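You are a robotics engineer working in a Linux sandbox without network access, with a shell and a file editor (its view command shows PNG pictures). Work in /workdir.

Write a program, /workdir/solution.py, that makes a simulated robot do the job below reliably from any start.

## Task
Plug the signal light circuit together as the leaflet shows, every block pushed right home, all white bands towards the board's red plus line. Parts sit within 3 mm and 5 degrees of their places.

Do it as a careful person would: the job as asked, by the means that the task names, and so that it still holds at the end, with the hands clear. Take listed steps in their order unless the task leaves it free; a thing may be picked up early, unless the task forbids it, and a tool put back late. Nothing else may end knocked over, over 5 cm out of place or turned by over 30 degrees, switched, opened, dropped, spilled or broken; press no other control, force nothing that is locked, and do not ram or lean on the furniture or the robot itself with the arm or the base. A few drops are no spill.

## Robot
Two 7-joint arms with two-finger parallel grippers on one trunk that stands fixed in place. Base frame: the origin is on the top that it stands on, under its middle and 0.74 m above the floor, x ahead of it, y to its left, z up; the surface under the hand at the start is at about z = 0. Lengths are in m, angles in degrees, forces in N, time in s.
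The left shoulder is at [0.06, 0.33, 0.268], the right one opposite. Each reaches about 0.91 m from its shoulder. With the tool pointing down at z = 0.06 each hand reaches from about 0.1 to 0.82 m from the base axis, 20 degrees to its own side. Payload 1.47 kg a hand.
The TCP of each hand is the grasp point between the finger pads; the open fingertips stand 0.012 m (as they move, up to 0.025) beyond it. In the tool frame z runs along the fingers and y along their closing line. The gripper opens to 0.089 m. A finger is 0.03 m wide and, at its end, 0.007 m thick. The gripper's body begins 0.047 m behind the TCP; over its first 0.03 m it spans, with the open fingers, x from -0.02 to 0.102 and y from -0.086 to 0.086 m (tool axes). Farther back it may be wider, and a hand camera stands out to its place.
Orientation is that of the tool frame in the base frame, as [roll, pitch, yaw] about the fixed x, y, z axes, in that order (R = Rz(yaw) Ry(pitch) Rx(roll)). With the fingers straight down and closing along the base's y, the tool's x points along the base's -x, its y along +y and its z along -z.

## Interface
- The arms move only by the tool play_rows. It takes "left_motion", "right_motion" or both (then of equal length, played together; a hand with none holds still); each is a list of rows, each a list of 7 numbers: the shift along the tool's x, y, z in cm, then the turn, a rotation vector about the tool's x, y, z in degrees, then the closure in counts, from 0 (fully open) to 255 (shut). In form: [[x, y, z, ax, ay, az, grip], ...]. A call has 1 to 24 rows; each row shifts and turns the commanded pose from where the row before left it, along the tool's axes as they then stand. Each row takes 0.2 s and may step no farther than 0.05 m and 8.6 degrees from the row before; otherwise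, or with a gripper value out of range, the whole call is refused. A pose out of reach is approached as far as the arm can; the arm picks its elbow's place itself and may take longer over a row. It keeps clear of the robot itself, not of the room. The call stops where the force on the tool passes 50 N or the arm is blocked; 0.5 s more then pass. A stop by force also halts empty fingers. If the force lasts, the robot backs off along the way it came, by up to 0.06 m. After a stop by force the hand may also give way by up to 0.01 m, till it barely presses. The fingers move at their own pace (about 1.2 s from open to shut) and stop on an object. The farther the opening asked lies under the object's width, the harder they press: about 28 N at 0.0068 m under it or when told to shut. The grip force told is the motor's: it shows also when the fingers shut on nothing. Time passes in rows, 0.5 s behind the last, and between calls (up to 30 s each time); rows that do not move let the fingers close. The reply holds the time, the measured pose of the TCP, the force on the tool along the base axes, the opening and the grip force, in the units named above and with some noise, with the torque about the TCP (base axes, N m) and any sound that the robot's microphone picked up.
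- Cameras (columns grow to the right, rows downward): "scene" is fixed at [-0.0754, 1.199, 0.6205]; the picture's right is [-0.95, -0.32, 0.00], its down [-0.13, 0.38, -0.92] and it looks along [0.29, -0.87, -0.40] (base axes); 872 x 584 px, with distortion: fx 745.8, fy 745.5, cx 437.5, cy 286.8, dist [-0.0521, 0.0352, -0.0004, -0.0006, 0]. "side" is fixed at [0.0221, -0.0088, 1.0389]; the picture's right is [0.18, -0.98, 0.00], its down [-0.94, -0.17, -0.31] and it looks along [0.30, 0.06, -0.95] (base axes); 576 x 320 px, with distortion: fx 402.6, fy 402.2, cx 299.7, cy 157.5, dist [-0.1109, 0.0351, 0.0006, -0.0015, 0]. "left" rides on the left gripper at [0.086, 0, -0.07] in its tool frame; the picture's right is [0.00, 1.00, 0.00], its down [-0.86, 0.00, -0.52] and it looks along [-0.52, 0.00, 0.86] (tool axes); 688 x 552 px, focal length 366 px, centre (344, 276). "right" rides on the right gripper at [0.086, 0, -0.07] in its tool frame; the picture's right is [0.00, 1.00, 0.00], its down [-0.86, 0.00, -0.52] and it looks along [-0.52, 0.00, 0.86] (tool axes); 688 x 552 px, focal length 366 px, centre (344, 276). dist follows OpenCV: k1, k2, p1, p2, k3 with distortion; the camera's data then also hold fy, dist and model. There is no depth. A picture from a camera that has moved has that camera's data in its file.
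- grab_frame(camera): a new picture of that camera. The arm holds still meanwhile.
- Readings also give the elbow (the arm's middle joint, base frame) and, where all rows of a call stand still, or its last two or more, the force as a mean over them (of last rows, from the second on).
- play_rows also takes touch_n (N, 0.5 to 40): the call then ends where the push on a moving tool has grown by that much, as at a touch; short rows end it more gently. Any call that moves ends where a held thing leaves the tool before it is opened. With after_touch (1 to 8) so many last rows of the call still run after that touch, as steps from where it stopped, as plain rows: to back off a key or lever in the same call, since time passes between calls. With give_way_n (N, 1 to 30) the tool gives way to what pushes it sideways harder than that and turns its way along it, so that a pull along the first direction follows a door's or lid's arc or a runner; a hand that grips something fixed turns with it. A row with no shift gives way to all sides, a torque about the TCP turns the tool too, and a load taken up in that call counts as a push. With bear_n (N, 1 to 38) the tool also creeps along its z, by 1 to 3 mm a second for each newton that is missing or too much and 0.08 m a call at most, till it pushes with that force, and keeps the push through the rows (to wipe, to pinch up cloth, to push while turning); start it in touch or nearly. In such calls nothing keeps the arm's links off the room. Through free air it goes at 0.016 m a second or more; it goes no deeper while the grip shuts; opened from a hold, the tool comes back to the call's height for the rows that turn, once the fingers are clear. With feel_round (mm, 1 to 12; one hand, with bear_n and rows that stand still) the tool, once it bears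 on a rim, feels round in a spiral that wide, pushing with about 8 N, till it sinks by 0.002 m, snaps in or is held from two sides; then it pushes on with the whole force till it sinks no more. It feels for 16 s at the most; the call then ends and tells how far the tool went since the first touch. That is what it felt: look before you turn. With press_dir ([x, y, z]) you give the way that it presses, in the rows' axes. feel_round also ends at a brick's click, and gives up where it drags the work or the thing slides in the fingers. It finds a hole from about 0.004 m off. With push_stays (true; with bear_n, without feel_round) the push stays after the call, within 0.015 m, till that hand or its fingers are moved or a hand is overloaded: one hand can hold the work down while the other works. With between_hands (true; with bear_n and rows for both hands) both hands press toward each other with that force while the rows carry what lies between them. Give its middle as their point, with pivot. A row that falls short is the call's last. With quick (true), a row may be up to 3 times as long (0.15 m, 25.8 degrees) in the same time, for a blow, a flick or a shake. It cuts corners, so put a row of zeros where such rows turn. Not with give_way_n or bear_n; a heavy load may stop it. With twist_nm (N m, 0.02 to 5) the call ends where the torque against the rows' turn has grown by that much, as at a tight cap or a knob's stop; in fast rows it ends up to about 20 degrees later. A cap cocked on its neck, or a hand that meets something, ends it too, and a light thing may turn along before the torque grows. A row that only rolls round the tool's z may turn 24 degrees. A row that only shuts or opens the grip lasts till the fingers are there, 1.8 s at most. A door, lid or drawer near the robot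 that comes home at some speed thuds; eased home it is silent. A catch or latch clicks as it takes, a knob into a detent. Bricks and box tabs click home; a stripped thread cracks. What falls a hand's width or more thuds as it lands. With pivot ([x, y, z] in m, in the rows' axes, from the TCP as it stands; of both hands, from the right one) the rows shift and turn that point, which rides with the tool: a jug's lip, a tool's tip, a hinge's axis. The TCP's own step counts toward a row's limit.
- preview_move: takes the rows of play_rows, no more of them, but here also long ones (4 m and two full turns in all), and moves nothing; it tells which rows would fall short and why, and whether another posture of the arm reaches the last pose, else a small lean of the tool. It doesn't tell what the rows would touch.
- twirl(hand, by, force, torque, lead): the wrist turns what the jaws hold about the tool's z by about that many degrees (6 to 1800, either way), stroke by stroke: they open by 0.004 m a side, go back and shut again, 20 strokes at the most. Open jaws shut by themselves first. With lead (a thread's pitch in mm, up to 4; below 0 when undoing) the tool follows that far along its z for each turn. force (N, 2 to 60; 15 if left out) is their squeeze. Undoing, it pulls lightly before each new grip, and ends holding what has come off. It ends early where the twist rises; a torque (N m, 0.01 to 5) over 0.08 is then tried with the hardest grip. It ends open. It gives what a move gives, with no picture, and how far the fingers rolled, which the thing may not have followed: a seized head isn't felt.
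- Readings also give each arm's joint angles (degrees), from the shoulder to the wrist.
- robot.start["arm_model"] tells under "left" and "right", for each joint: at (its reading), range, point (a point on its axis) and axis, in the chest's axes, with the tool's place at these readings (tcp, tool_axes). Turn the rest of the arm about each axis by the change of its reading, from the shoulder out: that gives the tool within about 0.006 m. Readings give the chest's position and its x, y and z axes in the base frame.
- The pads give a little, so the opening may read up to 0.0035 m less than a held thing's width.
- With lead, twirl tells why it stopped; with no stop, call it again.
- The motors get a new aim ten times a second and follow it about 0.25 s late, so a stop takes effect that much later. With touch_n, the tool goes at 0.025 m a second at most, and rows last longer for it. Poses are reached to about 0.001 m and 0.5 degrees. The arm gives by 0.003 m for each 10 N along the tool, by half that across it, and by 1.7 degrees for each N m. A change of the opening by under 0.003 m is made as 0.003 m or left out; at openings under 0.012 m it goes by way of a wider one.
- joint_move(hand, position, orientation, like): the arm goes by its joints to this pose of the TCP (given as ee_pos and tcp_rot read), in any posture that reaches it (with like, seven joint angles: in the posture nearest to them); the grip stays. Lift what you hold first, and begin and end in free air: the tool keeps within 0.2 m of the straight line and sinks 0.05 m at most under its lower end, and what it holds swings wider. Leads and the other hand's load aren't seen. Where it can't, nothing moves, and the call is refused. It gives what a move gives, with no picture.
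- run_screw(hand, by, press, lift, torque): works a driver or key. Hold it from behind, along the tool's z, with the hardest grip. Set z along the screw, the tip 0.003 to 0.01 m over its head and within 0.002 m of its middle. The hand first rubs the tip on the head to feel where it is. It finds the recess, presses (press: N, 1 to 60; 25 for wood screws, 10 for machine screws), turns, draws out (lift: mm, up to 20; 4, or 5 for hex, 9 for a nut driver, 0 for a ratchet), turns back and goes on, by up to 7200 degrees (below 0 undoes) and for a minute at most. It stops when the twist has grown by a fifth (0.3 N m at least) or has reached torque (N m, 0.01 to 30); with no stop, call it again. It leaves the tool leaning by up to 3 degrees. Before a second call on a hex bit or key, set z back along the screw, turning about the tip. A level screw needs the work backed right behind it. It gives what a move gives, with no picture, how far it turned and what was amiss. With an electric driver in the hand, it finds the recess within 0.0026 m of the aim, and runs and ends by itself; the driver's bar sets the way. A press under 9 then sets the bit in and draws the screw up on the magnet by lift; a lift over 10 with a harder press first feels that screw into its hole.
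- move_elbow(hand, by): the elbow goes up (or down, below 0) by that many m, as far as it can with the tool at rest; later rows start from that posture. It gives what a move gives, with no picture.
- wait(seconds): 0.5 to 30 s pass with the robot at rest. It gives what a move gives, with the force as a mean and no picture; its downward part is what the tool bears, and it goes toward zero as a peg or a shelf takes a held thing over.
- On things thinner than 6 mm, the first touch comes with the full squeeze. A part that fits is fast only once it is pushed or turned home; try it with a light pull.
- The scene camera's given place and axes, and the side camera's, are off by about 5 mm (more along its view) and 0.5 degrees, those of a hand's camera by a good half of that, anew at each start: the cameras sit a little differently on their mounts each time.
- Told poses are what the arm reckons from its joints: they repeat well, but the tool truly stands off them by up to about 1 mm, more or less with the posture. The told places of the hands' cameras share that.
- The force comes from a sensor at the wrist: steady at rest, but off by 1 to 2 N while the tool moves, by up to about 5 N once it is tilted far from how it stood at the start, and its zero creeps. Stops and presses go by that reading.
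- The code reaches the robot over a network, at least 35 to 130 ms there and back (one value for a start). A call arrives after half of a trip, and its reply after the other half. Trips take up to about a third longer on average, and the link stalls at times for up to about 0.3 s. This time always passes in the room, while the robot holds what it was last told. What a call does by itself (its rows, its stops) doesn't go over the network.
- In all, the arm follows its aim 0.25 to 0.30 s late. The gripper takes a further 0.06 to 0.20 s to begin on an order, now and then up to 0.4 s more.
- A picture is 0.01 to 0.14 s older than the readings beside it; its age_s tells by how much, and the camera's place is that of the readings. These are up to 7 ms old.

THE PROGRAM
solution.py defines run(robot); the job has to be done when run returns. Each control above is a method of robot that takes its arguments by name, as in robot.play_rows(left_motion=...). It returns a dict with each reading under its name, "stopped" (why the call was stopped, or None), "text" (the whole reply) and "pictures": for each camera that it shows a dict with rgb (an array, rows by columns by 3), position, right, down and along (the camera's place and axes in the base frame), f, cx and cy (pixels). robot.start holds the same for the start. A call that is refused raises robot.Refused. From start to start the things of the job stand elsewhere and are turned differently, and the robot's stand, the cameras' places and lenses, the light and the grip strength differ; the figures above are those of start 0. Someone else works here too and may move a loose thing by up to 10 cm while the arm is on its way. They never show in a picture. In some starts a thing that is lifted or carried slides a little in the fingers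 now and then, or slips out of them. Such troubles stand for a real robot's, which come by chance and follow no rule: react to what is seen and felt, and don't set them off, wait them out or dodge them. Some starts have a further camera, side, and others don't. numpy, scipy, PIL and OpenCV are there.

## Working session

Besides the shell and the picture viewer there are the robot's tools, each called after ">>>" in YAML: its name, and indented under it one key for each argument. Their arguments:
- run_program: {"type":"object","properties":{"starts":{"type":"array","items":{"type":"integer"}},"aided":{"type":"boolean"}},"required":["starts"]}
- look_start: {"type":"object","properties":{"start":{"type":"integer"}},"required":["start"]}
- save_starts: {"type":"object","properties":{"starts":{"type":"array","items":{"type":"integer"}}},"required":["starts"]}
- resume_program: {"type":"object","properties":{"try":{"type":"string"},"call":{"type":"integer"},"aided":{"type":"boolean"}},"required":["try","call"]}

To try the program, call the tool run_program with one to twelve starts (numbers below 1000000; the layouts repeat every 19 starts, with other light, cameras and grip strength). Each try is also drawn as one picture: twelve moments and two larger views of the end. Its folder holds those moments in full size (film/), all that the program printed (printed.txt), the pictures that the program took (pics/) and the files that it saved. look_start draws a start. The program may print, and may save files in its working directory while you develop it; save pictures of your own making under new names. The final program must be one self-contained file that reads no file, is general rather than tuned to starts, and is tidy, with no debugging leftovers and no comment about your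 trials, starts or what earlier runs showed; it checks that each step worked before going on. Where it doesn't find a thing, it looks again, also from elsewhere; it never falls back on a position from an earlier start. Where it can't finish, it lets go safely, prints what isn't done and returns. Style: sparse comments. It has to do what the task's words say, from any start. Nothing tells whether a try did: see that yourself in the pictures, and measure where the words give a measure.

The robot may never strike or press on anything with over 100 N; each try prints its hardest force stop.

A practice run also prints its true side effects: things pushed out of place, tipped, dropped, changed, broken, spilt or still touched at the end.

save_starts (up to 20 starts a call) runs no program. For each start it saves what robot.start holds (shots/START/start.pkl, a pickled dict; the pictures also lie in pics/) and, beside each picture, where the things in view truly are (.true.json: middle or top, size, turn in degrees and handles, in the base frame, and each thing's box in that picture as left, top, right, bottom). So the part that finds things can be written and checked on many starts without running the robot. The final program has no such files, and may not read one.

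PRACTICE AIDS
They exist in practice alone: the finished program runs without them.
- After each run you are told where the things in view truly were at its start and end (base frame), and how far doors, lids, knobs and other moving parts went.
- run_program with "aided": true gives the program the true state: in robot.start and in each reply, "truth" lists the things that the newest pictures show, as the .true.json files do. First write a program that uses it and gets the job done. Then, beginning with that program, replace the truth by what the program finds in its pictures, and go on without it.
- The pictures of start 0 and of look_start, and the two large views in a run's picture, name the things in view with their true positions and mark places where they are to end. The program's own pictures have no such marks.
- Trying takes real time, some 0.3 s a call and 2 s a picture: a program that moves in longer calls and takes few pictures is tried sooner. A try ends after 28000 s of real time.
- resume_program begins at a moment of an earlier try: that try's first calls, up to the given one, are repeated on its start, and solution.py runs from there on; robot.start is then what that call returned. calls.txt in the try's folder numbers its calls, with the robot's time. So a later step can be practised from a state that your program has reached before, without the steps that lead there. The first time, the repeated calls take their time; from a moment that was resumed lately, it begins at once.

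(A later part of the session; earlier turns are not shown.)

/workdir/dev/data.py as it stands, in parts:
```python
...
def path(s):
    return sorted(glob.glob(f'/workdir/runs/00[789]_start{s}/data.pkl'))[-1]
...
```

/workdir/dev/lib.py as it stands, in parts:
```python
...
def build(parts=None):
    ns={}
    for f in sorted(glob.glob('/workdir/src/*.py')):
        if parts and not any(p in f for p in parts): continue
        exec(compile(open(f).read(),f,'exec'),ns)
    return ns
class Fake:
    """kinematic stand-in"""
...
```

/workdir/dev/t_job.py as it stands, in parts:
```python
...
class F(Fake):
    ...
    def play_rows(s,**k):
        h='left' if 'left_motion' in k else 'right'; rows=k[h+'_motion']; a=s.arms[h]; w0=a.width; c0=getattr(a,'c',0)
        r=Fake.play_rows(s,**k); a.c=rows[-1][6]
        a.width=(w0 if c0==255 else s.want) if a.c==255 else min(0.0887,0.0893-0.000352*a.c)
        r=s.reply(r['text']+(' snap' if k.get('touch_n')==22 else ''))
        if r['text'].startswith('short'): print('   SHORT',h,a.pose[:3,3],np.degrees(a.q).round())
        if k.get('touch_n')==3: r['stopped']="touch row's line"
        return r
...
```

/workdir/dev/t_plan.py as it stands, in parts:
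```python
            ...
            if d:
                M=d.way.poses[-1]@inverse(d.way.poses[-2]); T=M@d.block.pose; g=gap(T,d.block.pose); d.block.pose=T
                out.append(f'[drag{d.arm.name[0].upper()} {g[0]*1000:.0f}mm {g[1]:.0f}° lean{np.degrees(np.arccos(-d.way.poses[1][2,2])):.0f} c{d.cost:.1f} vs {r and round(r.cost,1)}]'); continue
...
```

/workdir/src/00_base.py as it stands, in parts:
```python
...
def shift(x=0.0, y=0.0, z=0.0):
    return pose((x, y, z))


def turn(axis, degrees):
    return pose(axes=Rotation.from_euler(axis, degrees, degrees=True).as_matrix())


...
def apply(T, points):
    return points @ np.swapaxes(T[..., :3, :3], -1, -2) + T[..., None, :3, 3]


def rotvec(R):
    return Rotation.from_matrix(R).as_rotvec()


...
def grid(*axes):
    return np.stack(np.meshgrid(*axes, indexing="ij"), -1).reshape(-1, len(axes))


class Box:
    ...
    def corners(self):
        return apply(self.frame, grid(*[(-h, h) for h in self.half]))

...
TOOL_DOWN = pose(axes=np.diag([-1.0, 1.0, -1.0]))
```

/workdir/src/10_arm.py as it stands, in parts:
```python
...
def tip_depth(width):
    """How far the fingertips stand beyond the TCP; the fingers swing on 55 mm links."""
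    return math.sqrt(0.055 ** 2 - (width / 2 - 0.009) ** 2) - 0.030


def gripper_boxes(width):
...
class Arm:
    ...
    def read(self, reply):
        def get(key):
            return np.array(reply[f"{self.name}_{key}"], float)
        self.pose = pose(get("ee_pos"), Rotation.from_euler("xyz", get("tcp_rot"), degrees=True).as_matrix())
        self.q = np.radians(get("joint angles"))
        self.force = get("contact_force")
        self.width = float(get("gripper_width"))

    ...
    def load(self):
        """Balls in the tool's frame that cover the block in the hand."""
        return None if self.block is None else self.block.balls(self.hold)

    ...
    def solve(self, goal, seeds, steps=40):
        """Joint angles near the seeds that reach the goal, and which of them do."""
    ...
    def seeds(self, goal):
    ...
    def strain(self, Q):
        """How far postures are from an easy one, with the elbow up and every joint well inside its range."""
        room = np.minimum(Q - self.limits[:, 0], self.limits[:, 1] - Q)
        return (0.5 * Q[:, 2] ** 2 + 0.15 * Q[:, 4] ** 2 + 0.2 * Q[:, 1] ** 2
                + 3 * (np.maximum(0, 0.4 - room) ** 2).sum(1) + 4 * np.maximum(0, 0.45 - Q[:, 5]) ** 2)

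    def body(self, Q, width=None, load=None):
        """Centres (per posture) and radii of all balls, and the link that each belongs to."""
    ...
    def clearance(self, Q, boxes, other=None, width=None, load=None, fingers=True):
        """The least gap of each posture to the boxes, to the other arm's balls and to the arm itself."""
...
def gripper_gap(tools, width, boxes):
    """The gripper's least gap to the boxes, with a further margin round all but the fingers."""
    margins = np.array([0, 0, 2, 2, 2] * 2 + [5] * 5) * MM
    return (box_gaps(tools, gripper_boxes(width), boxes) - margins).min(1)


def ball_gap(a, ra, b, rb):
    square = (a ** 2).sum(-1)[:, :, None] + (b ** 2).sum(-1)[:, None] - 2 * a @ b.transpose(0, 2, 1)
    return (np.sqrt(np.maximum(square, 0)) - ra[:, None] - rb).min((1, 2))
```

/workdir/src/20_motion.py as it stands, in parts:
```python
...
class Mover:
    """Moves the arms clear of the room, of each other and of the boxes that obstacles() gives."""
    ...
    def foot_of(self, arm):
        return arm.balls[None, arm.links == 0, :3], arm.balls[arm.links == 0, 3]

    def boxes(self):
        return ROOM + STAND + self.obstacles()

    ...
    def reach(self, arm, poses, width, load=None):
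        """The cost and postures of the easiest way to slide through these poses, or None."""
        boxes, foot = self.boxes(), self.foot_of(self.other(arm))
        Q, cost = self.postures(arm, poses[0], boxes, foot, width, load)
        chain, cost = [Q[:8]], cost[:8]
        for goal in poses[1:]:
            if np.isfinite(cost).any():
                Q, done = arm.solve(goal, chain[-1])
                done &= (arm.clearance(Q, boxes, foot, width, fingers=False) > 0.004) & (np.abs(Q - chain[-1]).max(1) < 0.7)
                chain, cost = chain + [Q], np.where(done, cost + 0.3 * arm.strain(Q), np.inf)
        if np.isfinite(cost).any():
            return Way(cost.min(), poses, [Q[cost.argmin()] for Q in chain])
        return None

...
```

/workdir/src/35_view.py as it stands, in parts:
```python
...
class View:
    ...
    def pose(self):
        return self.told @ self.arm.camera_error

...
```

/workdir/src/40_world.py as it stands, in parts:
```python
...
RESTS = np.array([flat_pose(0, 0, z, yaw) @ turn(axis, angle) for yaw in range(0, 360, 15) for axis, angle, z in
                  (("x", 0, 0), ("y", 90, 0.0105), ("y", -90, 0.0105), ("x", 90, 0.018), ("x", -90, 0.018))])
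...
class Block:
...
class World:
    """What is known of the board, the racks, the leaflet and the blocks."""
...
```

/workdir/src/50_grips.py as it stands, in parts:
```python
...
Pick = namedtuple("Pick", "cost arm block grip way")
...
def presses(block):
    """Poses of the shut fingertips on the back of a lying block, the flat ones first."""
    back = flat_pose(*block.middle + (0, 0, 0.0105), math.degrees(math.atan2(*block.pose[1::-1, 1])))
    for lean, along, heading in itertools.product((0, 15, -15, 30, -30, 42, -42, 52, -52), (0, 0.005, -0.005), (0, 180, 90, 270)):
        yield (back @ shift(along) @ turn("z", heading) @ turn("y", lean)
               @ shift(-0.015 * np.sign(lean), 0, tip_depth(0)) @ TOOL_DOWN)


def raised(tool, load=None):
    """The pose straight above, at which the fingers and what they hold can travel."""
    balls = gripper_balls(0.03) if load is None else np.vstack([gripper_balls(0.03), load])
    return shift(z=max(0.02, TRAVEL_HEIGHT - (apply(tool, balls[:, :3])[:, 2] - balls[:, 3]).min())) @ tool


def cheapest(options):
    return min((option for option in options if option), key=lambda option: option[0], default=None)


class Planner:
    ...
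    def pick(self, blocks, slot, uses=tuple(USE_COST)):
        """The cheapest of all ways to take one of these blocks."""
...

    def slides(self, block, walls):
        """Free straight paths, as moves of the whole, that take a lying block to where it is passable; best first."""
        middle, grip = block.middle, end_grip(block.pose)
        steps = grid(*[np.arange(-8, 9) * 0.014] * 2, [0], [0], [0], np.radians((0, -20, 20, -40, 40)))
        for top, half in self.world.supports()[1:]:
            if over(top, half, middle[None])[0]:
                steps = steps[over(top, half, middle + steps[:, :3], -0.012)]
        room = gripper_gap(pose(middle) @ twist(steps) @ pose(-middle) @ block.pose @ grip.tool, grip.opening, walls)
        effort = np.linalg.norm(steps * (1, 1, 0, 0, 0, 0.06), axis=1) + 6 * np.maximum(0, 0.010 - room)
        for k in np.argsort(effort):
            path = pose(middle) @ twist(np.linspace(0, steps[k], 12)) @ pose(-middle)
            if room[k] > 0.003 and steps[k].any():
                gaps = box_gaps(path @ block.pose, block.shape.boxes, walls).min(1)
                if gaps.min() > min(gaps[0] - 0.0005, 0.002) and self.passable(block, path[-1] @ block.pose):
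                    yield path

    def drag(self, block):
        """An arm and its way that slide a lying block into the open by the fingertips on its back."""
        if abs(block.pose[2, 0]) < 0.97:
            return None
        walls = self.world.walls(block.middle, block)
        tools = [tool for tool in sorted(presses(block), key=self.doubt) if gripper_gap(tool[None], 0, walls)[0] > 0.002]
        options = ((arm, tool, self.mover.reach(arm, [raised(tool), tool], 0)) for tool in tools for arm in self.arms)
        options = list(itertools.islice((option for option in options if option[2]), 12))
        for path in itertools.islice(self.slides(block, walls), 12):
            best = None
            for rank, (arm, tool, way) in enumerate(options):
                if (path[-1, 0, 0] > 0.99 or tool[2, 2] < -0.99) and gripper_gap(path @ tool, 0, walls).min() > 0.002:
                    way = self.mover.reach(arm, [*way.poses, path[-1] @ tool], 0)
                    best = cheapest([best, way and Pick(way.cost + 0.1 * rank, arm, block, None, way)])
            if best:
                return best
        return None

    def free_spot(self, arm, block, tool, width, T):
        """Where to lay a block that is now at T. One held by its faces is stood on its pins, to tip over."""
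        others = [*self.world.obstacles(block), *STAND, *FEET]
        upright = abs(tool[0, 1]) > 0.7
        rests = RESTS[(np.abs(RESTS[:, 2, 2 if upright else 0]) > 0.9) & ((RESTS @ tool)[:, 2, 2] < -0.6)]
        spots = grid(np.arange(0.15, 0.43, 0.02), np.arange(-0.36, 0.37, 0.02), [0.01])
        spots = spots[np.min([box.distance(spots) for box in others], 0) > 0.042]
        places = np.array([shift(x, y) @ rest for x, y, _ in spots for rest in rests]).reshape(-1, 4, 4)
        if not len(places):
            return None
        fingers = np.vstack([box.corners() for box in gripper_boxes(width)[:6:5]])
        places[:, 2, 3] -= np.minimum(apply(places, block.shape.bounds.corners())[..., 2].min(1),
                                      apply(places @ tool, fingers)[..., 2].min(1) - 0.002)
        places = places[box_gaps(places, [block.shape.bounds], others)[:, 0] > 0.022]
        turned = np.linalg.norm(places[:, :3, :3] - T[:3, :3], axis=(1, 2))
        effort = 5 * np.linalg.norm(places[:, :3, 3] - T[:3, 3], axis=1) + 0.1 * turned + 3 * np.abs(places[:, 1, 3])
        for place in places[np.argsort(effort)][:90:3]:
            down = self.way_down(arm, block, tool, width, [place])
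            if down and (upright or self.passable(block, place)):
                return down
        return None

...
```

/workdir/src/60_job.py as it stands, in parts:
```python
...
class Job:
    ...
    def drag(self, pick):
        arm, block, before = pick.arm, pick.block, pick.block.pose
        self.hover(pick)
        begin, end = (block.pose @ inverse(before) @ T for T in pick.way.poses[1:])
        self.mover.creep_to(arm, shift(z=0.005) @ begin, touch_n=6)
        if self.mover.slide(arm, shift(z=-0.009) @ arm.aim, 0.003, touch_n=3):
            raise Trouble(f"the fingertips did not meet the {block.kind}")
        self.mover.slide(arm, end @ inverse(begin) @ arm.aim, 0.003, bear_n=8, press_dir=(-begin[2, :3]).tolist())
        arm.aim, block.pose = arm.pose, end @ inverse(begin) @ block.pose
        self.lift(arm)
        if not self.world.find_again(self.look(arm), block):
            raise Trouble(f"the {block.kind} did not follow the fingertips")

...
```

View /tmp/m.png

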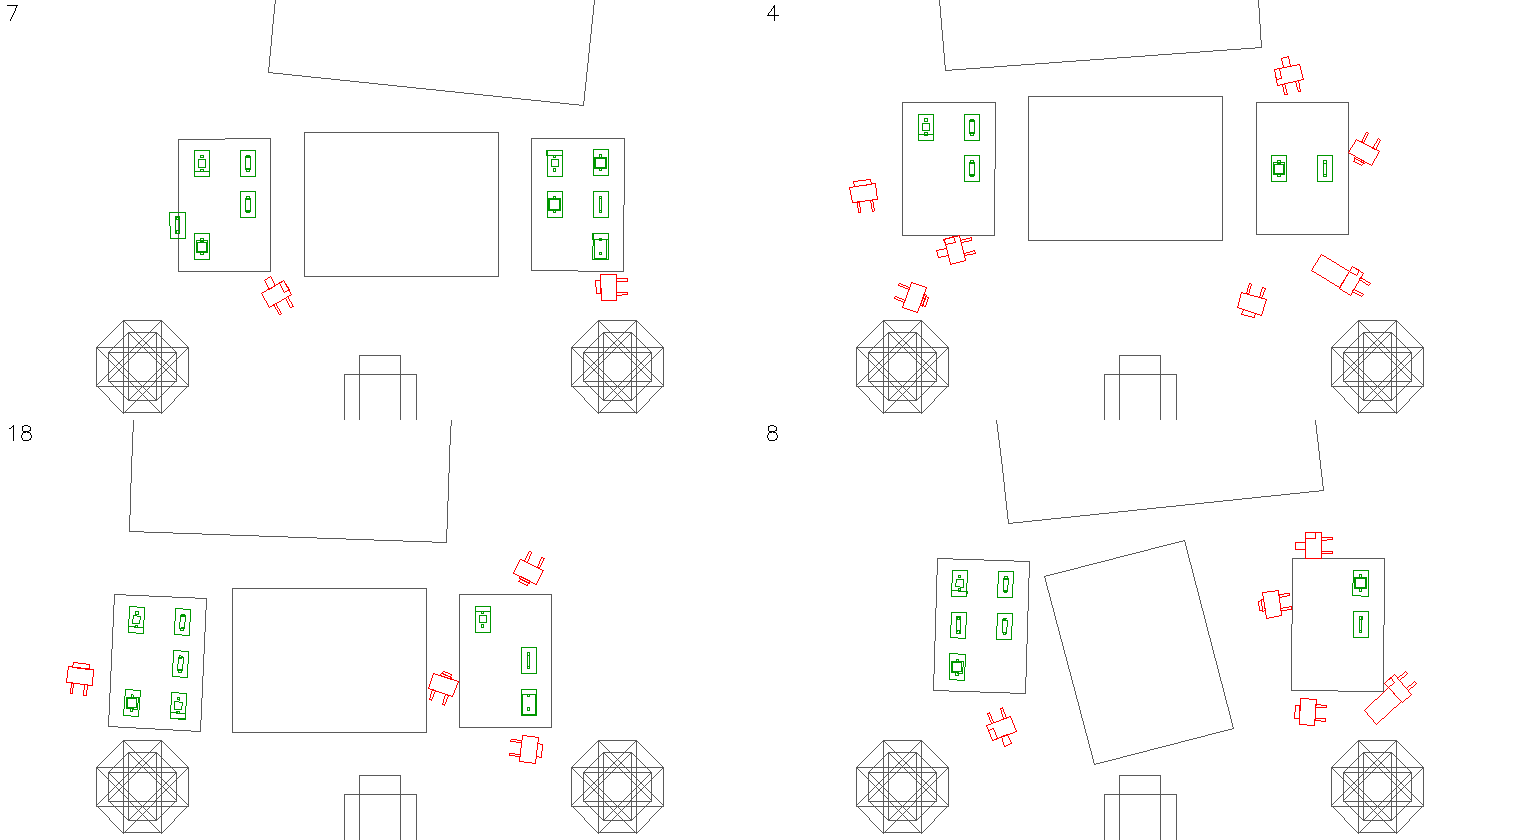

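```bash
cd /workdir && python3 - <<'EOF'
p='src/50_grips.py'; s=open(p).read()
old=s[s.index('    for lean, along, heading in itertools.product((0, 15'):s.index('def raised(')]
s=s.replace(old,'''    leans = [turn(axis, sign * lean) @ pose(sign * np.array(edge)) for lean in (15, 30, 42, 52) for sign in (1, -1)
             for axis, edge in (("x", (0, 0.007, 0)), ("y", (-0.015, 0, 0)))]
    for lean, along, heading in itertools.product([pose(), *leans], (0, 0.005, -0.005), (0, 180, 90, 270)):
        yield back @ shift(along) @ turn("z", heading) @ lean @ shift(z=tip_depth(0)) @ TOOL_DOWN


''')
open(p,'w').write(s)
EOF
OMP_NUM_THREADS=1 python3 dev/t_plan.py 7 4 3; python3 - <<'EOF'
import sys; sys.path.insert(0,'/workdir/dev')
from lib import *
ns=build(); globals().update(ns)
b=Block('resistor',RESTS[1]); P=list(presses(b))
print([round(min(apply(T,bx.corners())[:,2].min() for bx in gripper_boxes(0)[:6:5]),4) for T in P[::12]])
print([round(min(apply(T,bx.corners())[:,2].min() for bx in gripper_boxes(0)),4) for T in P[::12]])
EOF
```

```text
7 8s R0.6 L0.5 R0.7 paR0.3+0.9 R0.5 R0.6 L0.6 !!NONE resistor [ 0.171 -0.318  0.011] L0.6 L0.8 R0.7 L1.5
4 12s paL0.5+0.9 L0.5 [dragL 59mm 0° lean30 c0.9 vs None] paR1.1+0.8 [dragR 28mm 0° lean0 c0.1 vs None] paR0.6+0.9 L0.6 [dragR 28mm 0° lean0 c0.3 vs None] paR0.4+0.8 L0.6 paL0.4+0.8 R0.5 L0.6 paL1.0+0.8 [dragL 20mm 0° lean15 c1.0 vs 5.2] paL1.1+0.8
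3 8s R0.6 L0.5 [dragR 28mm 0° lean15 c0.6 vs 6.0] paR0.7+0.8 paR0.9+0.9 L0.5 R0.5 L0.6 paL1.2/15°+0.7 L0.6 R0.6 L0.5 [dragL 31mm 20° lean0 c0.3 vs 4.9] paL0.7/15°+0.7
[np.float64(0.021), np.float64(0.021), np.float64(0.0209), np.float64(0.021), np.float64(0.0209), np.float64(0.021), np.float64(0.0208), np.float64(0.021), np.float64(0.0208), np.float64(0.021), np.float64(0.0207), np.float64(0.021), np.float64(0.0207), np.float64(0.021), np.float64(0.0206), np.float64(0.021), np.float64(0.0206)]
[np.float64(0.021), np.float64(0.021), np.float64(0.0209), np.float64(0.021), np.float64(0.0209), np.float64(0.021), np.float64(0.0208), np.float64(0.021), np.float64(0.0208), np.float64(0.021), np.float64(0.0207), np.float64(0.021), np.float64(0.0207), np.float64(0.0185), np.float64(0.0206), np.float64(0.0185), np.float64(-0.0019)]
```

```bash
cd /workdir && cat > dev/t_dbg3.py <<'EOF'
import sys,time; sys.path.insert(0,'/workdir/dev')
from lib import *
np.set_printoptions(linewidth=200,precision=3,suppress=True)
ns=build(); globals().update(ns)
s=7
w=World(); _,w.fixtures,w.leaflet=pickle.load(open(f'/tmp/calib{s}.pkl','rb'))
w.blocks=[Block(k,T) for k,T,r in pickle.load(open(f'/workdir/dev/blocks{s}.pkl','rb'))]
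b=min(w.blocks,key=lambda b:np.linalg.norm(b.middle-(0.171,-0.318,0)))
w.blocks=[x for x in w.blocks if x is b or x.kind in ('battery','link','fuse','yellow button')]
print([(x.kind,x.middle) for x in w.blocks])
m=Mover(Fake(s),w.obstacles); P=Planner(m,w); L=m.arms['left']; foot=m.foot_of(m.arms['right'])
walls=w.walls(b.middle,b)
for k,T in enumerate(presses(b)):
    if (k//4)%3: continue
    g=gripper_gap(T[None],0,walls)[0]
    out=[]
    for G in (raised(T),T):
        Q,ok=L.solve(G,L.seeds(G)); Q=Q[ok]
        if not len(Q): out.append('noIK'); continue
        c,r,l=L.body(Q,0); 
        out.append('foot %.3f box %.3f'%(ball_gap(c[:,l>=2],r[l>=2],*foot).max(),L.clearance(Q,m.boxes(),None,0,fingers=G is not T).max()))
    if g>-0.002: print(k,'z',T[:3,2],'x',T[:3,0],'gap %.4f'%g,out)
EOF
OMP_NUM_THREADS=1 python3 dev/t_dbg3.py
```

```text
[('battery', array([ 0.227, -0.306,  0.031])), ('link', array([ 0.285, -0.307,  0.033])), ('yellow button', array([ 0.285, -0.243,  0.033])), ('fuse', array([0.257, 0.281, 0.033])), ('resistor', array([ 0.171, -0.318,  0.011]))]
0 z [ 0.  0. -1.] x [1.    0.018 0.   ] gap -0.0008 ['foot -0.023 box 0.028', 'foot -0.022 box 0.017']
12 z [ 0.005 -0.259 -0.966] x [1.    0.018 0.   ] gap -0.0008 ['foot -0.016 box 0.030', 'foot -0.015 box 0.017']
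36 z [-0.005  0.259 -0.966] x [1.    0.018 0.   ] gap -0.0004 ['noIK', 'foot -0.022 box 0.020']
48 z [-0.259 -0.005 -0.966] x [ 0.966  0.017 -0.259] gap -0.0014 ['foot -0.006 box 0.039', 'foot -0.002 box 0.010']
60 z [ 0.009 -0.5   -0.866] x [1.    0.018 0.   ] gap 0.0061 ['foot 0.004 box 0.033', 'foot 0.002 box 0.019']
74 z [-0.009  0.5   -0.866] x [-0.016  0.866  0.5  ] gap 0.0035 ['noIK', 'noIK']
84 z [-0.009  0.5   -0.866] x [1.    0.018 0.   ] gap -0.0001 ['noIK', 'noIK']
99 z [-0.009  0.5   -0.866] x [ 0.016 -0.866 -0.5  ] gap 0.0035 ['noIK', 'noIK']
108 z [ 0.012 -0.669 -0.743] x [1.    0.018 0.   ] gap 0.0061 ['foot 0.022 box 0.034', 'foot 0.014 box 0.019']
122 z [-0.012  0.669 -0.743] x [-0.013  0.743  0.669] gap 0.0038 ['noIK', 'noIK']
123 z [ 0.012 -0.669 -0.743] x [ 0.013 -0.743  0.669] gap 0.0006 ['foot 0.007 box 0.030', 'foot -0.005 box 0.005']
132 z [-0.012  0.669 -0.743] x [1.    0.018 0.   ] gap 0.0065 ['noIK', 'noIK']
146 z [ 0.012 -0.669 -0.743] x [-0.013  0.743 -0.669] gap 0.0006 ['foot 0.007 box 0.030', 'foot -0.005 box 0.005']
147 z [-0.012  0.669 -0.743] x [ 0.013 -0.743 -0.669] gap 0.0038 ['noIK', 'noIK']
156 z [ 0.014 -0.788 -0.616] x [1.    0.018 0.   ] gap -0.0012 ['foot 0.024 box 0.036', 'foot 0.021 box 0.016']
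170 z [-0.014  0.788 -0.616] x [-0.011  0.616  0.788] gap 0.0039 ['noIK', 'noIK']
171 z [ 0.014 -0.788 -0.616] x [ 0.011 -0.616  0.788] gap 0.0055 ['foot 0.011 box 0.030', 'foot 0.002 box 0.014']
180 z [-0.014  0.788 -0.616] x [1.    0.018 0.   ] gap 0.0065 ['noIK', 'noIK']
181 z [ 0.014 -0.788 -0.616] x [-1.    -0.018  0.   ] gap -0.0012 ['foot 0.012 box 0.036', 'foot -0.002 box 0.016']
194 z [ 0.014 -0.788 -0.616] x [-0.011  0.616 -0.788] gap -0.0004 ['foot 0.016 box 0.044', 'foot 0.002 box 0.001']
195 z [-0.014  0.788 -0.616] x [ 0.011 -0.616 -0.788] gap 0.0039 ['noIK', 'noIK']
```

```bash
cd /workdir && sed -i '/^for k,T in enumerate(presses/,$d' dev/t_dbg3.py && cat >> dev/t_dbg3.py <<'EOF'
t0=time.time()
tool=list(presses(b))[108]
way=m.reach(L,[raised(tool),tool],0); print(way and way.cost)
for path in itertools.islice(P.slides(b,walls),14):
    w2=m.reach(L,[raised(tool),tool,path[-1]@tool],0)
    print((path[-1]@b.pose)[:3,3]-b.pose[:3,3],np.degrees(rotvec(path[-1][:3,:3]))[2].round(),'gap %.4f'%gripper_gap(path@tool,0,walls).min(),w2 and w2.cost,'%.1f'%(time.time()-t0))
EOF
OMP_NUM_THREADS=1 python3 dev/t_dbg3.py
```

```text
[('battery', array([ 0.227, -0.306,  0.031])), ('link', array([ 0.285, -0.307,  0.033])), ('yellow button', array([ 0.285, -0.243,  0.033])), ('fuse', array([0.257, 0.281, 0.033])), ('resistor', array([ 0.171, -0.318,  0.011]))]
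1.5000239313152854
[-0.024  0.113  0.   ] 20.0 gap 0.0061 None 1.6
[-0.038  0.113  0.   ] 20.0 gap 0.0061 None 1.6
[-0.052  0.113  0.   ] 20.0 gap 0.0061 None 1.7
```

```bash
cd /workdir && python3 - <<'EOF'
p='src/50_grips.py'; s=open(p).read()
s=s.replace('''for lean in (15, 30, 42, 52) for sign in (1, -1)
             for axis, edge in (("x", (0, 0.007, 0)), ("y", (-0.015, 0, 0)))]''','''for lean in (15, 30, 40) for sign in (1, -1)
             for axis, edge in (("x", (0, 0.007, 0)), ("y", (-0.015, 0, 0)))]''')
s=s.replace('''    def slides(self, block, walls):''','''    def slides(self, block, walls, turns):''')
s=s.replace('''grid(*[np.arange(-8, 9) * 0.014] * 2, [0], [0], [0], np.radians((0, -20, 20, -40, 40)))''','''grid(*[np.arange(-11, 12) * 0.014] * 2, [0], [0], [0], np.radians(turns))''')
old=s[s.index('        for path in itertools.islice(self.slides(block, walls), 12):'):s.index('    def free_spot(')]
s=s.replace(old,'''        upright = any(tool[2, 2] < -0.99 for _, tool, _ in options)
        paths = self.slides(block, walls, (0, -20, 20, -40, 40) if upright else (0,))
        for path in itertools.islice(paths, 12 if options else 0):
            best = None
            for rank, (arm, tool, way) in enumerate(options):
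                if (path[-1, 0, 0] > 0.99 or tool[2, 2] < -0.99) and gripper_gap(path @ tool, 0, walls).min() > 0.002:
                    way = self.mover.reach(arm, [*way.poses, *(path[3::4] @ tool)], 0)
                    best = cheapest([best, way and Pick(way.cost + 0.1 * rank, arm, block, None, way)])
            if best:
                return best
        return None

''')
open(p,'w').write(s)
p='src/60_job.py'; s=open(p).read()
s=s.replace("for T in pick.way.poses[1:])","for T in (pick.way.poses[1], pick.way.poses[-1]))")
open(p,'w').write(s)
p='src/20_motion.py'; s=open(p).read()
s=s.replace("cost + 0.3 * arm.strain(Q), np.inf)","cost + 0.6 / len(poses[1:]) * arm.strain(Q), np.inf)")
open(p,'w').write(s)
EOF
sed -i 's/inverse(d.way.poses\[-2\])/inverse(d.way.poses[1])/' dev/t_plan.py
OMP_NUM_THREADS=1 python3 dev/t_plan.py 7 4 3
```

```text
7 8s R0.6 L0.5 R0.7 paR0.3+0.9 R0.5 R0.6 L0.6 [dragR 127mm 0° lean40 c1.1 vs None] paL0.6+0.9 L0.6 L0.8 R0.7 L1.5
4 11s paL0.5+0.9 L0.5 [dragL 59mm 0° lean30 c0.9 vs None] paR1.1+0.9 [dragR 28mm 0° lean0 c0.1 vs None] paR0.6+0.9 L0.6 [dragR 28mm 0° lean0 c0.3 vs None] paR0.4+0.8 L0.6 paL0.4+0.8 R0.5 L0.6 paL1.0+0.9 [dragL 20mm 0° lean15 c1.0 vs 5.3] paL1.1+0.9
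3 8s R0.6 L0.5 [dragR 28mm 0° lean15 c0.6 vs 6.1] paR0.7+0.8 paR0.9+0.9 L0.5 R0.5 L0.6 paL1.2/15°+0.7 L0.6 R0.6 L0.5 [dragL 31mm 20° lean0 c0.3 vs 5.0] paL0.7/15°+0.7
```

```bash
cd /workdir && grep -A7 ' board [0-9]* True' runs/015_start0/log.txt | grep -v 'joint\|take\|do_step' | grep "rows\|push\|inspect" | sed 's/the commanded pose.*//; s/stopped (\(left\|right\) hand): //' | cut -c1-235 | sed -n '4,200p' | awk '{ $2=""; print }' | head -80
```

```text
54  rows right 1 [ 0.06 0.06 -0.02 0. 0. 0. ] 160 {} -> [0.3762, -0.1027, 0.0819] [0.2, -0.4, -0.4] 0.0331
61  rows right 3 [-0.04 -0.03 6.68 0. 0. 0.05] 255 {'touch_n': 6} -> [0.4176, 0.1424, 0.0747] [0.2, -0.6, -0.4] 0.0209
62  rows right 1 [-0.04 0. -0.01 0. 0. 0. ] 255 {} -> [0.4186, 0.1424, 0.0746] [0.2, -0.6, -0.5] 0.0209
63  rows right 4 [0. 0. 1. 0. 0. 0.] 255 {'touch_n': 8} -> [0.4186, 0.1426, 0.0677] [-1.3, -2.2, 4.8] 0.0209
63  push_home right
64  rows right 7 [0. 0. 1.97 0. 0. 0. ] 255 {'touch_n': 22} -> [0.4189, 0.1426, 0.057] [-0.1, -0.8, 0.5] 0.0209 heard: snap | stopped in row 7 (right hand): the force on the tool changed by as much as was asked;
65  rows right 1 [-0.03 0.02 0. 0. 0. 0. ] 255 {} -> [0.4189, 0.1426, 0.057] [-0.1, -0.8, 0.2] 0.0209
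66  rows right 1 [0. 0. 0. 0. 0. 0.] 171 {} -> [0.4189, 0.1426, 0.057] [0.3, -0.1, -0.2] 0.0288
85  rows left 3 [-0.02 -0.05 6.75 0. -0. -0.05] 255 {'touch_n': 6} -> [0.3655, 0.1464, 0.0729] [-0.2, -0.2, -0.1] 0.0209
86  rows left 1 [ 0.02 -0. -0.05 0. 0. 0. ] 255 {} -> [0.3654, 0.1466, 0.0741] [-0.1, -0.1, 0.1] 0.0209
87  rows left 1 [0.03 0.01 0.04 0. 0. 0. ] 255 {} -> [0.3664, 0.1468, 0.0739] [-0.4, 0.1, -0.1] 0.0209
88  rows left 4 [-0. -0. 1. 0. 0. 0.] 255 {'touch_n': 8} -> [0.3661, 0.1463, 0.065] [0.5, -0.4, -2.5] 0.0209 stopped in row 4 (left hand): the force on the tool changed by as much as was asked;
88  push_home left
89  rows left 7 [-0. -0. 1.82 0. 0. 0. ] 255 {'touch_n': 22} -> [0.3663, 0.1463, 0.0567] [-0.5, 0.7, 0.8] 0.0209 heard: snap | stopped in row 7 (left hand): the force on the tool changed by as much as was asked;
90  rows left 1 [-0. -0.01 0. 0. 0. 0. ] 255 {} -> [0.3663, 0.1463, 0.0567] [-0.2, 0.3, 0.3] 0.0209
106  rows left 3 [ 1.77 -0.02 6.64 -0.01 -0. -0.03] 255 {'touch_n': 6} -> [0.3194, 0.1501, 0.0765] [-0.3, 0.1, 0.1] 0.0209
107  rows left 1 [ 0.02 0.04 -0.04 0. 0. 0. ] 255 {} -> [0.3195, 0.1491, 0.0777] [-0.3, 0.3, -0.1] 0.0209
108  rows left 1 [ 0.04 -0.04 0.06 0. 0. 0. ] 255 {} -> [0.3206, 0.1495, 0.0765] [-0.2, 0.2, -0.2] 0.0209
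109  rows left 4 [0.26 0. 0.97 0. 0. 0. ] 255 {'touch_n': 8} -> [0.3213, 0.1496, 0.0681] [0.9, -0.3, 3.1] 0.0209
109  push_home left
110  rows left 7 [0.47 0. 1.74 0. 0. 0. ] 255 {'touch_n': 22} -> [0.3218, 0.1492, 0.0613] [-0.3, 0.3, 1.0] 0.0209 heard: snap | stopped in row 7 (left hand): the force on the tool changed by as much as was asked;
111  rows left 6 [0.4 0. 1.47 0. 0. 0. ] 255 {'touch_n': 32} -> [0.3218, 0.1492, 0.0613] [0.0, 0.0, 0.7] 0.0209 stopped in row 6 (left hand): the force on the tool changed by as much as was asked;
150  rows left 3 [-0.24 0.01 6.66 -0. 0. 0.05] 255 {'touch_n': 6} -> [0.4129, 0.0832, 0.0744] [0.1, 0.2, 0.2] 0.0209
151  rows left 1 [ 0.02 0.07 -0.01 0. 0. 0. ] 255 {} -> [0.4134, 0.0821, 0.0746] [0.1, 0.2, -0.1] 0.0209
152  rows left 4 [-0.03 0. 1. 0. 0. 0. ] 255 {'touch_n': 8} -> [0.4128, 0.0821, 0.067] [0.1, 0.1, 0.0] 0.0209 stopped in row 4 (left hand): the force on the tool changed by as much as was asked;
152  push_home left
153  rows left 7 [-0.07 0. 1.93 0. 0. 0. ] 255 {'touch_n': 22} -> [0.4132, 0.0821, 0.0575] [0.0, 0.6, 0.7] 0.0209 heard: snap | stopped in row 7 (left hand): the force on the tool changed by as much as was asked;
154  rows left 1 [-0.01 -0.04 -0. 0. 0. 0. ] 255 {} -> [0.4132, 0.0821, 0.0575] [0.1, 0.4, 0.7] 0.0209
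155  rows left 1 [0. 0. 0. 0. 0. 0.] 171 {} -> [0.4132, 0.0822, 0.0575] [-0.1, 0.1, 0.1] 0.0288
170  rows left 3 [ 0.03 0. 6.88 0. -0. -0.03] 255 {'touch_n': 6} -> [0.3611, 0.0858, 0.0722] [0.1, 0.1, 0.0] 0.0209
171  rows left 1 [ 0.04 0.01 -0.04 0. 0. 0. ] 255 {} -> [0.3625, 0.086, 0.0733] [0.2, 0.1, -0.1] 0.0209
172  rows left 1 [-0.07 0.03 0.04 0. 0. 0. ] 255 {} -> [0.3614, 0.0857, 0.0732] [0.1, 0.2, -0.4] 0.0209
173  rows left 4 [-0. 0. 1. 0. 0. 0.] 255 {'touch_n': 8} -> [0.362, 0.0855, 0.0639] [1.0, 1.9, 2.9] 0.0209
173  push_home left
174  rows left 6 [-0. 0. 1.8 0. 0. 0. ] 255 {'touch_n': 22} -> [0.3623, 0.0854, 0.0568] [0.3, 0.6, 1.2] 0.0209 heard: snap | stopped in row 6 (left hand): the force on the tool changed by as much as was asked;
175  rows left 5 [-0. 0. 1.49 0. 0. 0. ] 255 {'touch_n': 32} -> [0.3621, 0.0856, 0.0567] [0.0, 0.8, 0.5] 0.0209 stopped in row 5 (left hand): the force on the tool changed by as much as was asked;
209  rows left 3 [ 0.15 -0.01 6.62 0. -0. 0.12] 255 {'touch_n': 6} -> [0.3111, 0.0893, 0.0746] [-0.1, 0.3, -0.1] 0.0212
210  rows left 4 [0.03 0. 1. 0. 0. 0. ] 255 {'touch_n': 8} -> [0.3118, 0.0885, 0.0663] [-0.8, -0.3, 4.4] 0.0212
210  push_home left
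211  rows left 7 [0.05 0. 1.85 0. 0. 0. ] 255 {'touch_n': 22} -> [0.3113, 0.0889, 0.0558] [-0.5, 0.6, 1.1] 0.0209 heard: snap | stopped in row 7 (left hand): the force on the tool changed by as much as was asked;
212  rows left 1 [ 0.04 0.01 -0. 0. 0. 0. ] 255 {} -> [0.3113, 0.0889, 0.0558] [-0.3, 1.0, 0.5] 0.0209
213  rows left 1 [0. 0. 0. 0. 0. 0.] 171 {} -> [0.3113, 0.0888, 0.0557] [0.0, 0.3, 0.0] 0.0288
214  rows left 5 [-0.17 -0. -6.9 0. 0. 0. ] 171 {} -> [0.3116, 0.0894, 0.1252] [0.1, 0.3, -0.1] 0.0288
250  rows right 3 [ 0.12 -0.04 6.65 -0. -0. -0. ] 255 {'touch_n': 6} -> [0.4095, 0.0207, 0.0742] [0.2, 0.1, -0.3] 0.0209
251  rows right 4 [ 0.02 -0. 1. 0. 0. 0. ] 255 {'touch_n': 8} -> [0.4098, 0.0215, 0.0661] [-1.0, -1.3, 4.9] 0.0209
251  push_home right
252  rows right 7 [ 0.04 -0. 1.86 0. 0. 0. ] 255 {'touch_n': 22} -> [0.4102, 0.021, 0.0561] [-5.9, -7.4, 22.3] 0.0209 heard: snap
253  rows right 1 [-0.08 0.01 -1.05 0. 0. 0. ] 255 {} -> [0.41, 0.0209, 0.0562] [2.4, 1.2, 0.3] 0.0209
254  rows right 1 [0. 0. 0. 0. 0. 0.] 171 {} -> [0.4095, 0.0206, 0.0555] [-0.1, 0.2, 0.0] 0.0288
255  rows right 5 [-0.14 0. -6.87 0. 0. 0. ] 171 {} -> [0.4097, 0.0208, 0.1243] [-0.2, 0.2, -0.4] 0.0288
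289  rows right 3 [0.1 0.03 6.72 0. 0. 0. ] 255 {'touch_n': 6} -> [0.3579, 0.0241, 0.0738] [0.0, 0.2, 0.1] 0.0209
290  rows right 1 [ 0.04 0. -0.02 0. 0. 0. ] 255 {} -> [0.359, 0.0246, 0.0741] [0.0, 0.2, 0.0] 0.0209
291  rows right 1 [-0.04 0.05 0.01 0. 0. 0. ] 255 {} -> [0.3579, 0.024, 0.0738] [-0.1, 0.4, -0.2] 0.0209
292  rows right 4 [ 0.02 -0. 1. 0. 0. 0. ] 255 {'touch_n': 8} -> [0.3586, 0.0241, 0.0669] [-0.6, -1.3, 4.9] 0.0209
292  push_home right
293  rows right 7 [ 0.03 -0. 1.97 0. 0. 0. ] 255 {'touch_n': 22} -> [0.3582, 0.0242, 0.0566] [-0.6, -0.1, 0.4] 0.0209 heard: snap | stopped in row 7 (right hand): the force on the tool changed by as much as was aske
294  rows right 1 [-0.03 -0.06 0. 0. 0. 0. ] 255 {} -> [0.3584, 0.024, 0.0567] [2.5, 0.7, -0.3] 0.0209
310  rows right 3 [ 0.01 -0.02 6.81 0. -0. 0.02] 255 {'touch_n': 6} -> [0.3063, 0.028, 0.073] [0.1, 0.3, -0.2] 0.0209
311  rows right 1 [-0.01 0.02 -0.03 0. 0. 0. ] 255 {} -> [0.3063, 0.0279, 0.0741] [0.0, 0.3, -0.3] 0.0209
312  rows right 1 [-0.01 0.01 0.05 0. 0. 0. ] 255 {} -> [0.3063, 0.0279, 0.074] [0.0, 0.3, -0.3] 0.0209
313  rows right 4 [0. 0. 1. 0. 0. 0.] 255 {'touch_n': 8} -> [0.3064, 0.0282, 0.0669] [-0.4, -0.5, 1.5] 0.0209 stopped in row 4 (right hand): the force on the tool changed by as much as was asked;
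314  rows right 5 [-0.03 -0. -7.31 0. 0. 0. ] 255 {} -> [0.3056, 0.027, 0.1396] [0.0, 0.0, -0.3] 0.0209
314  inspect right
325  rows right 3 [0.09 0.01 6.73 0. 0. 0.03] 255 {'touch_n': 6} -> [0.3061, 0.0282, 0.0735] [0.1, 0.1, -0.1] 0.0209
326  rows right 1 [ 0.01 -0.02 -0.03 0. 0. 0. ] 255 {} -> [0.306, 0.0277, 0.0746] [0.0, 0.1, -0.2] 0.0209
327  rows right 1 [0.01 0.02 0.05 0. 0. 0. ] 255 {} -> [0.3061, 0.028, 0.0736] [0.0, 0.2, -0.2] 0.0209
328  rows right 4 [0.01 0. 1. 0. 0. 0. ] 255 {'touch_n': 8} -> [0.3064, 0.0281, 0.0665] [-0.6, -1.9, 5.7] 0.0209
328  push_home right
329  rows right 7 [0.03 0. 1.94 0. 0. 0. ] 255 {'touch_n': 22} -> [0.3065, 0.028, 0.0569] [-0.5, -0.4, 1.5] 0.0209 heard: snap | stopped in row 7 (right hand): the force on the tool changed by as much as was asked;
330  rows right 1 [-0.08 0.02 0. 0. 0. 0. ] 255 {} -> [0.3065, 0.028, 0.0569] [-0.5, -0.5, 1.0] 0.0209
379  rows left 3 [ 0.13 -0.03 6.63 -0. 0. -0.05] 255 {'touch_n': 6} -> [0.4234, 0.2131, 0.0765] [-0.2, 0.7, 0.1] 0.0209
380  rows left 1 [ 0.04 0.03 -0.02 0. 0. 0. ] 255 {} -> [0.4251, 0.2123, 0.0769] [-0.1, 0.6, -0.2] 0.0209
381  rows left 1 [-0.1 -0.02 0.02 0. 0. 0. ] 255 {} -> [0.4235, 0.213, 0.0766] [-0.2, 0.7, 0.0] 0.0209
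382  rows left 4 [0.02 0. 1. 0. 0. 0. ] 255 {'touch_n': 8} -> [0.4243, 0.2126, 0.0687] [-1.2, 1.3, 4.6] 0.0209
382  push_home left
383  rows left 7 [0.04 0. 1.88 0. 0. 0. ] 255 {'touch_n': 22} -> [0.424, 0.2127, 0.0589] [-0.6, 1.2, 0.8] 0.0209 heard: snap | stopped in row 7 (left hand): the force on the tool changed by as much as was asked;
384  rows left 1 [ 0.07 -0.01 -0. 0. 0. 0. ] 255 {} -> [0.4241, 0.2127, 0.0589] [-0.6, 1.1, 0.3] 0.0209
400  rows left 3 [ 0.02 -0.01 6.62 -0. -0. -0.06] 255 {'touch_n': 6} -> [0.3702, 0.2169, 0.0755] [-0.1, 0.7, -0.2] 0.0209
401  rows left 1 [0.04 0.04 0.02 0. 0. 0. ] 255 {} -> [0.3716, 0.216, 0.0756] [-0.2, 0.7, -0.2] 0.0209
402  rows left 1 [-0.08 -0.02 0.02 0. 0. 0. ] 255 {} -> [0.3704, 0.2158, 0.0745] [-0.2, 0.8, -0.1] 0.0209
```

```bash
cd /workdir && sed -n '58,66p' runs/015_start0/calls.txt | cut -c1-200; cat > solution.py <<'EOF'
import numpy as np
def run(robot):
    def go(rows, **k):
        r = robot.play_rows(right_motion=[list(map(float, x)) + [255] for x in rows], **k)
        extra = ' | '.join(l for l in r['text'].split('\n') if l and not l.startswith(('time', 'left_', 'right_', 'left j', 'right j', 'chest')))
        print(r['time'], k, r['right_ee_pos'], r['right_tcp_rot'], r['right_contact_force'], r['right_gripper_width'], extra[:330])
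        return r
    go([[0.28, 0.2, 0, 0, 0, 0]])
    go([[0, 0, 0.3, 0, 0, 0]] * 9, touch_n=22)
    go([[0, 0, 0, 0, 0, 0]] * 2, bear_n=20, feel_round=5)
    go([[0, 0, 0.3, 0, 0, 0]] * 6, touch_n=22)
    go([[0, 0, 0, 0, 0, 0]] * 2)
EOF
```

```text
58 91.5 s joint_move
59 92.6 s wait
60 92.7 s grab_frame
61 96.2 s play_rows
62 97.0 s play_rows
63 98.5 s play_rows
64 100.9 s play_rows
65 101.7 s play_rows
66 103.0 s play_rows
```

>>> resume_program:
  try: "015_start0"
  call: 62
  aided: true

```text
start 0: the program ran to its end; ended at 109 s after 5 calls; force stops 0; side effects: signal green light is still touched; picture: runs/017_start0/film.png
truly, at the start (base frame, m): plug-in board middle [0.365, 0.12, 0.014], turned -94.0 degrees; battery block middle [0.261, -0.17, 0.047], turned -89.0 degrees; fuse block middle [0.335, 0.397, 0.029], turned -90.0 degrees; link block middle [0.358, -0.22, 0.011], turned 110.0 degrees; green button block middle [0.277, 0.397, 0.029], turned -90.0 degrees; resistor block middle [0.393, 0.333, 0.029], turned -90.0 degrees; green light block middle [0.376, -0.104, 0.033], turned -89.0 degrees; red button block middle [0.45, -0.186, 0.011], turned -55.0 degrees; resistor block middle [0.23, -0.041, 0.011], turned -129.0 degrees; red light block middle [0.212, 0.338, 0.011], turned -117.0 degrees; yellow button block middle [0.318, -0.105, 0.029], turned -89.0 degrees; resistor block middle [0.335, 0.333, 0.029], turned -90.0 degrees; yellow light block middle [0.483, 0.402, 0.011], turned -27.0 degrees; black block rack middle [0.335, 0.365, 0.011], turned -90.0 degrees; signal circuit leaflet middle [0.598, 0.066, 0.133], turned -92.0 degrees; blue block rack middle [0.318, -0.137, 0.011], turned -89.0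 degrees
truly, at the end (base frame, m): plug-in board middle [0.365, 0.12, 0.014], turned -94.0 degrees; battery block middle [0.261, -0.17, 0.047], turned -89.0 degrees; fuse block middle [0.335, 0.397, 0.029], turned -90.0 degrees; link block middle [0.358, -0.22, 0.011], turned 110.0 degrees; green button block middle [0.277, 0.397, 0.029], turned -90.0 degrees; resistor block middle [0.393, 0.333, 0.029], turned -90.0 degrees; green light block middle [0.419, 0.142, 0.039], turned -94.0 degrees; red button block middle [0.45, -0.186, 0.011], turned -55.0 degrees; resistor block middle [0.23, -0.041, 0.011], turned -129.0 degrees; red light block middle [0.212, 0.338, 0.011], turned -117.0 degrees; yellow button block middle [0.318, -0.105, 0.029], turned -89.0 degrees; resistor block middle [0.335, 0.333, 0.029], turned -90.0 degrees; yellow light block middle [0.483, 0.402, 0.011], turned -27.0 degrees; signal circuit leaflet middle [0.598, 0.066, 0.133], turned -92.0 degrees; black block rack middle [0.335, 0.365, 0.011], turned -90.0 degrees; blue block rack middle [0.318, -0.137, 0.011], turned -89.0 degrees
97.8 {} [0.4161, 0.1448, 0.0745] [-179.9, 0.1, 176.2] [0.2, -0.6, -0.4] 0.0209 
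99.8 {'touch_n': 22} [0.4166, 0.1459, 0.0719] [180.0, 0.1, 176.3] [0.4, 0.1, 0.3] 0.0209 stopped in row 7 (right hand): the force on the tool changed by as much as was asked; the commanded pose now lies on the row's line, as far along as the tool got
106.2 {'bear_n': 20, 'feel_round': 5} [0.4187, 0.1425, 0.0571] [179.9, 0.1, 176.2] [0.6, -0.1, 1.6] 0.0209 the right tool went since the first touch: [0.0022, -0.0028, -0.0151] | heard: snap | stopped in row 2 (right hand): it sank and bears again, or is held from two sides; the commanded pose is now the measured one
107.8 {'touch_n': 22} [0.4188, 0.1425, 0.0571] [179.9, 0.0, 176.2] [0.3, -0.5, 1.2] 0.0209 stopped in row 5 (right hand): the force on the tool changed by as much as was asked; the commanded pose now lies on the row's line, as far along as the tool got
108.9 {} [0.4188, 0.1425, 0.0571] [179.9, 0.0, 176.2] [0.1, -1.0, 0.6] 0.0209
```

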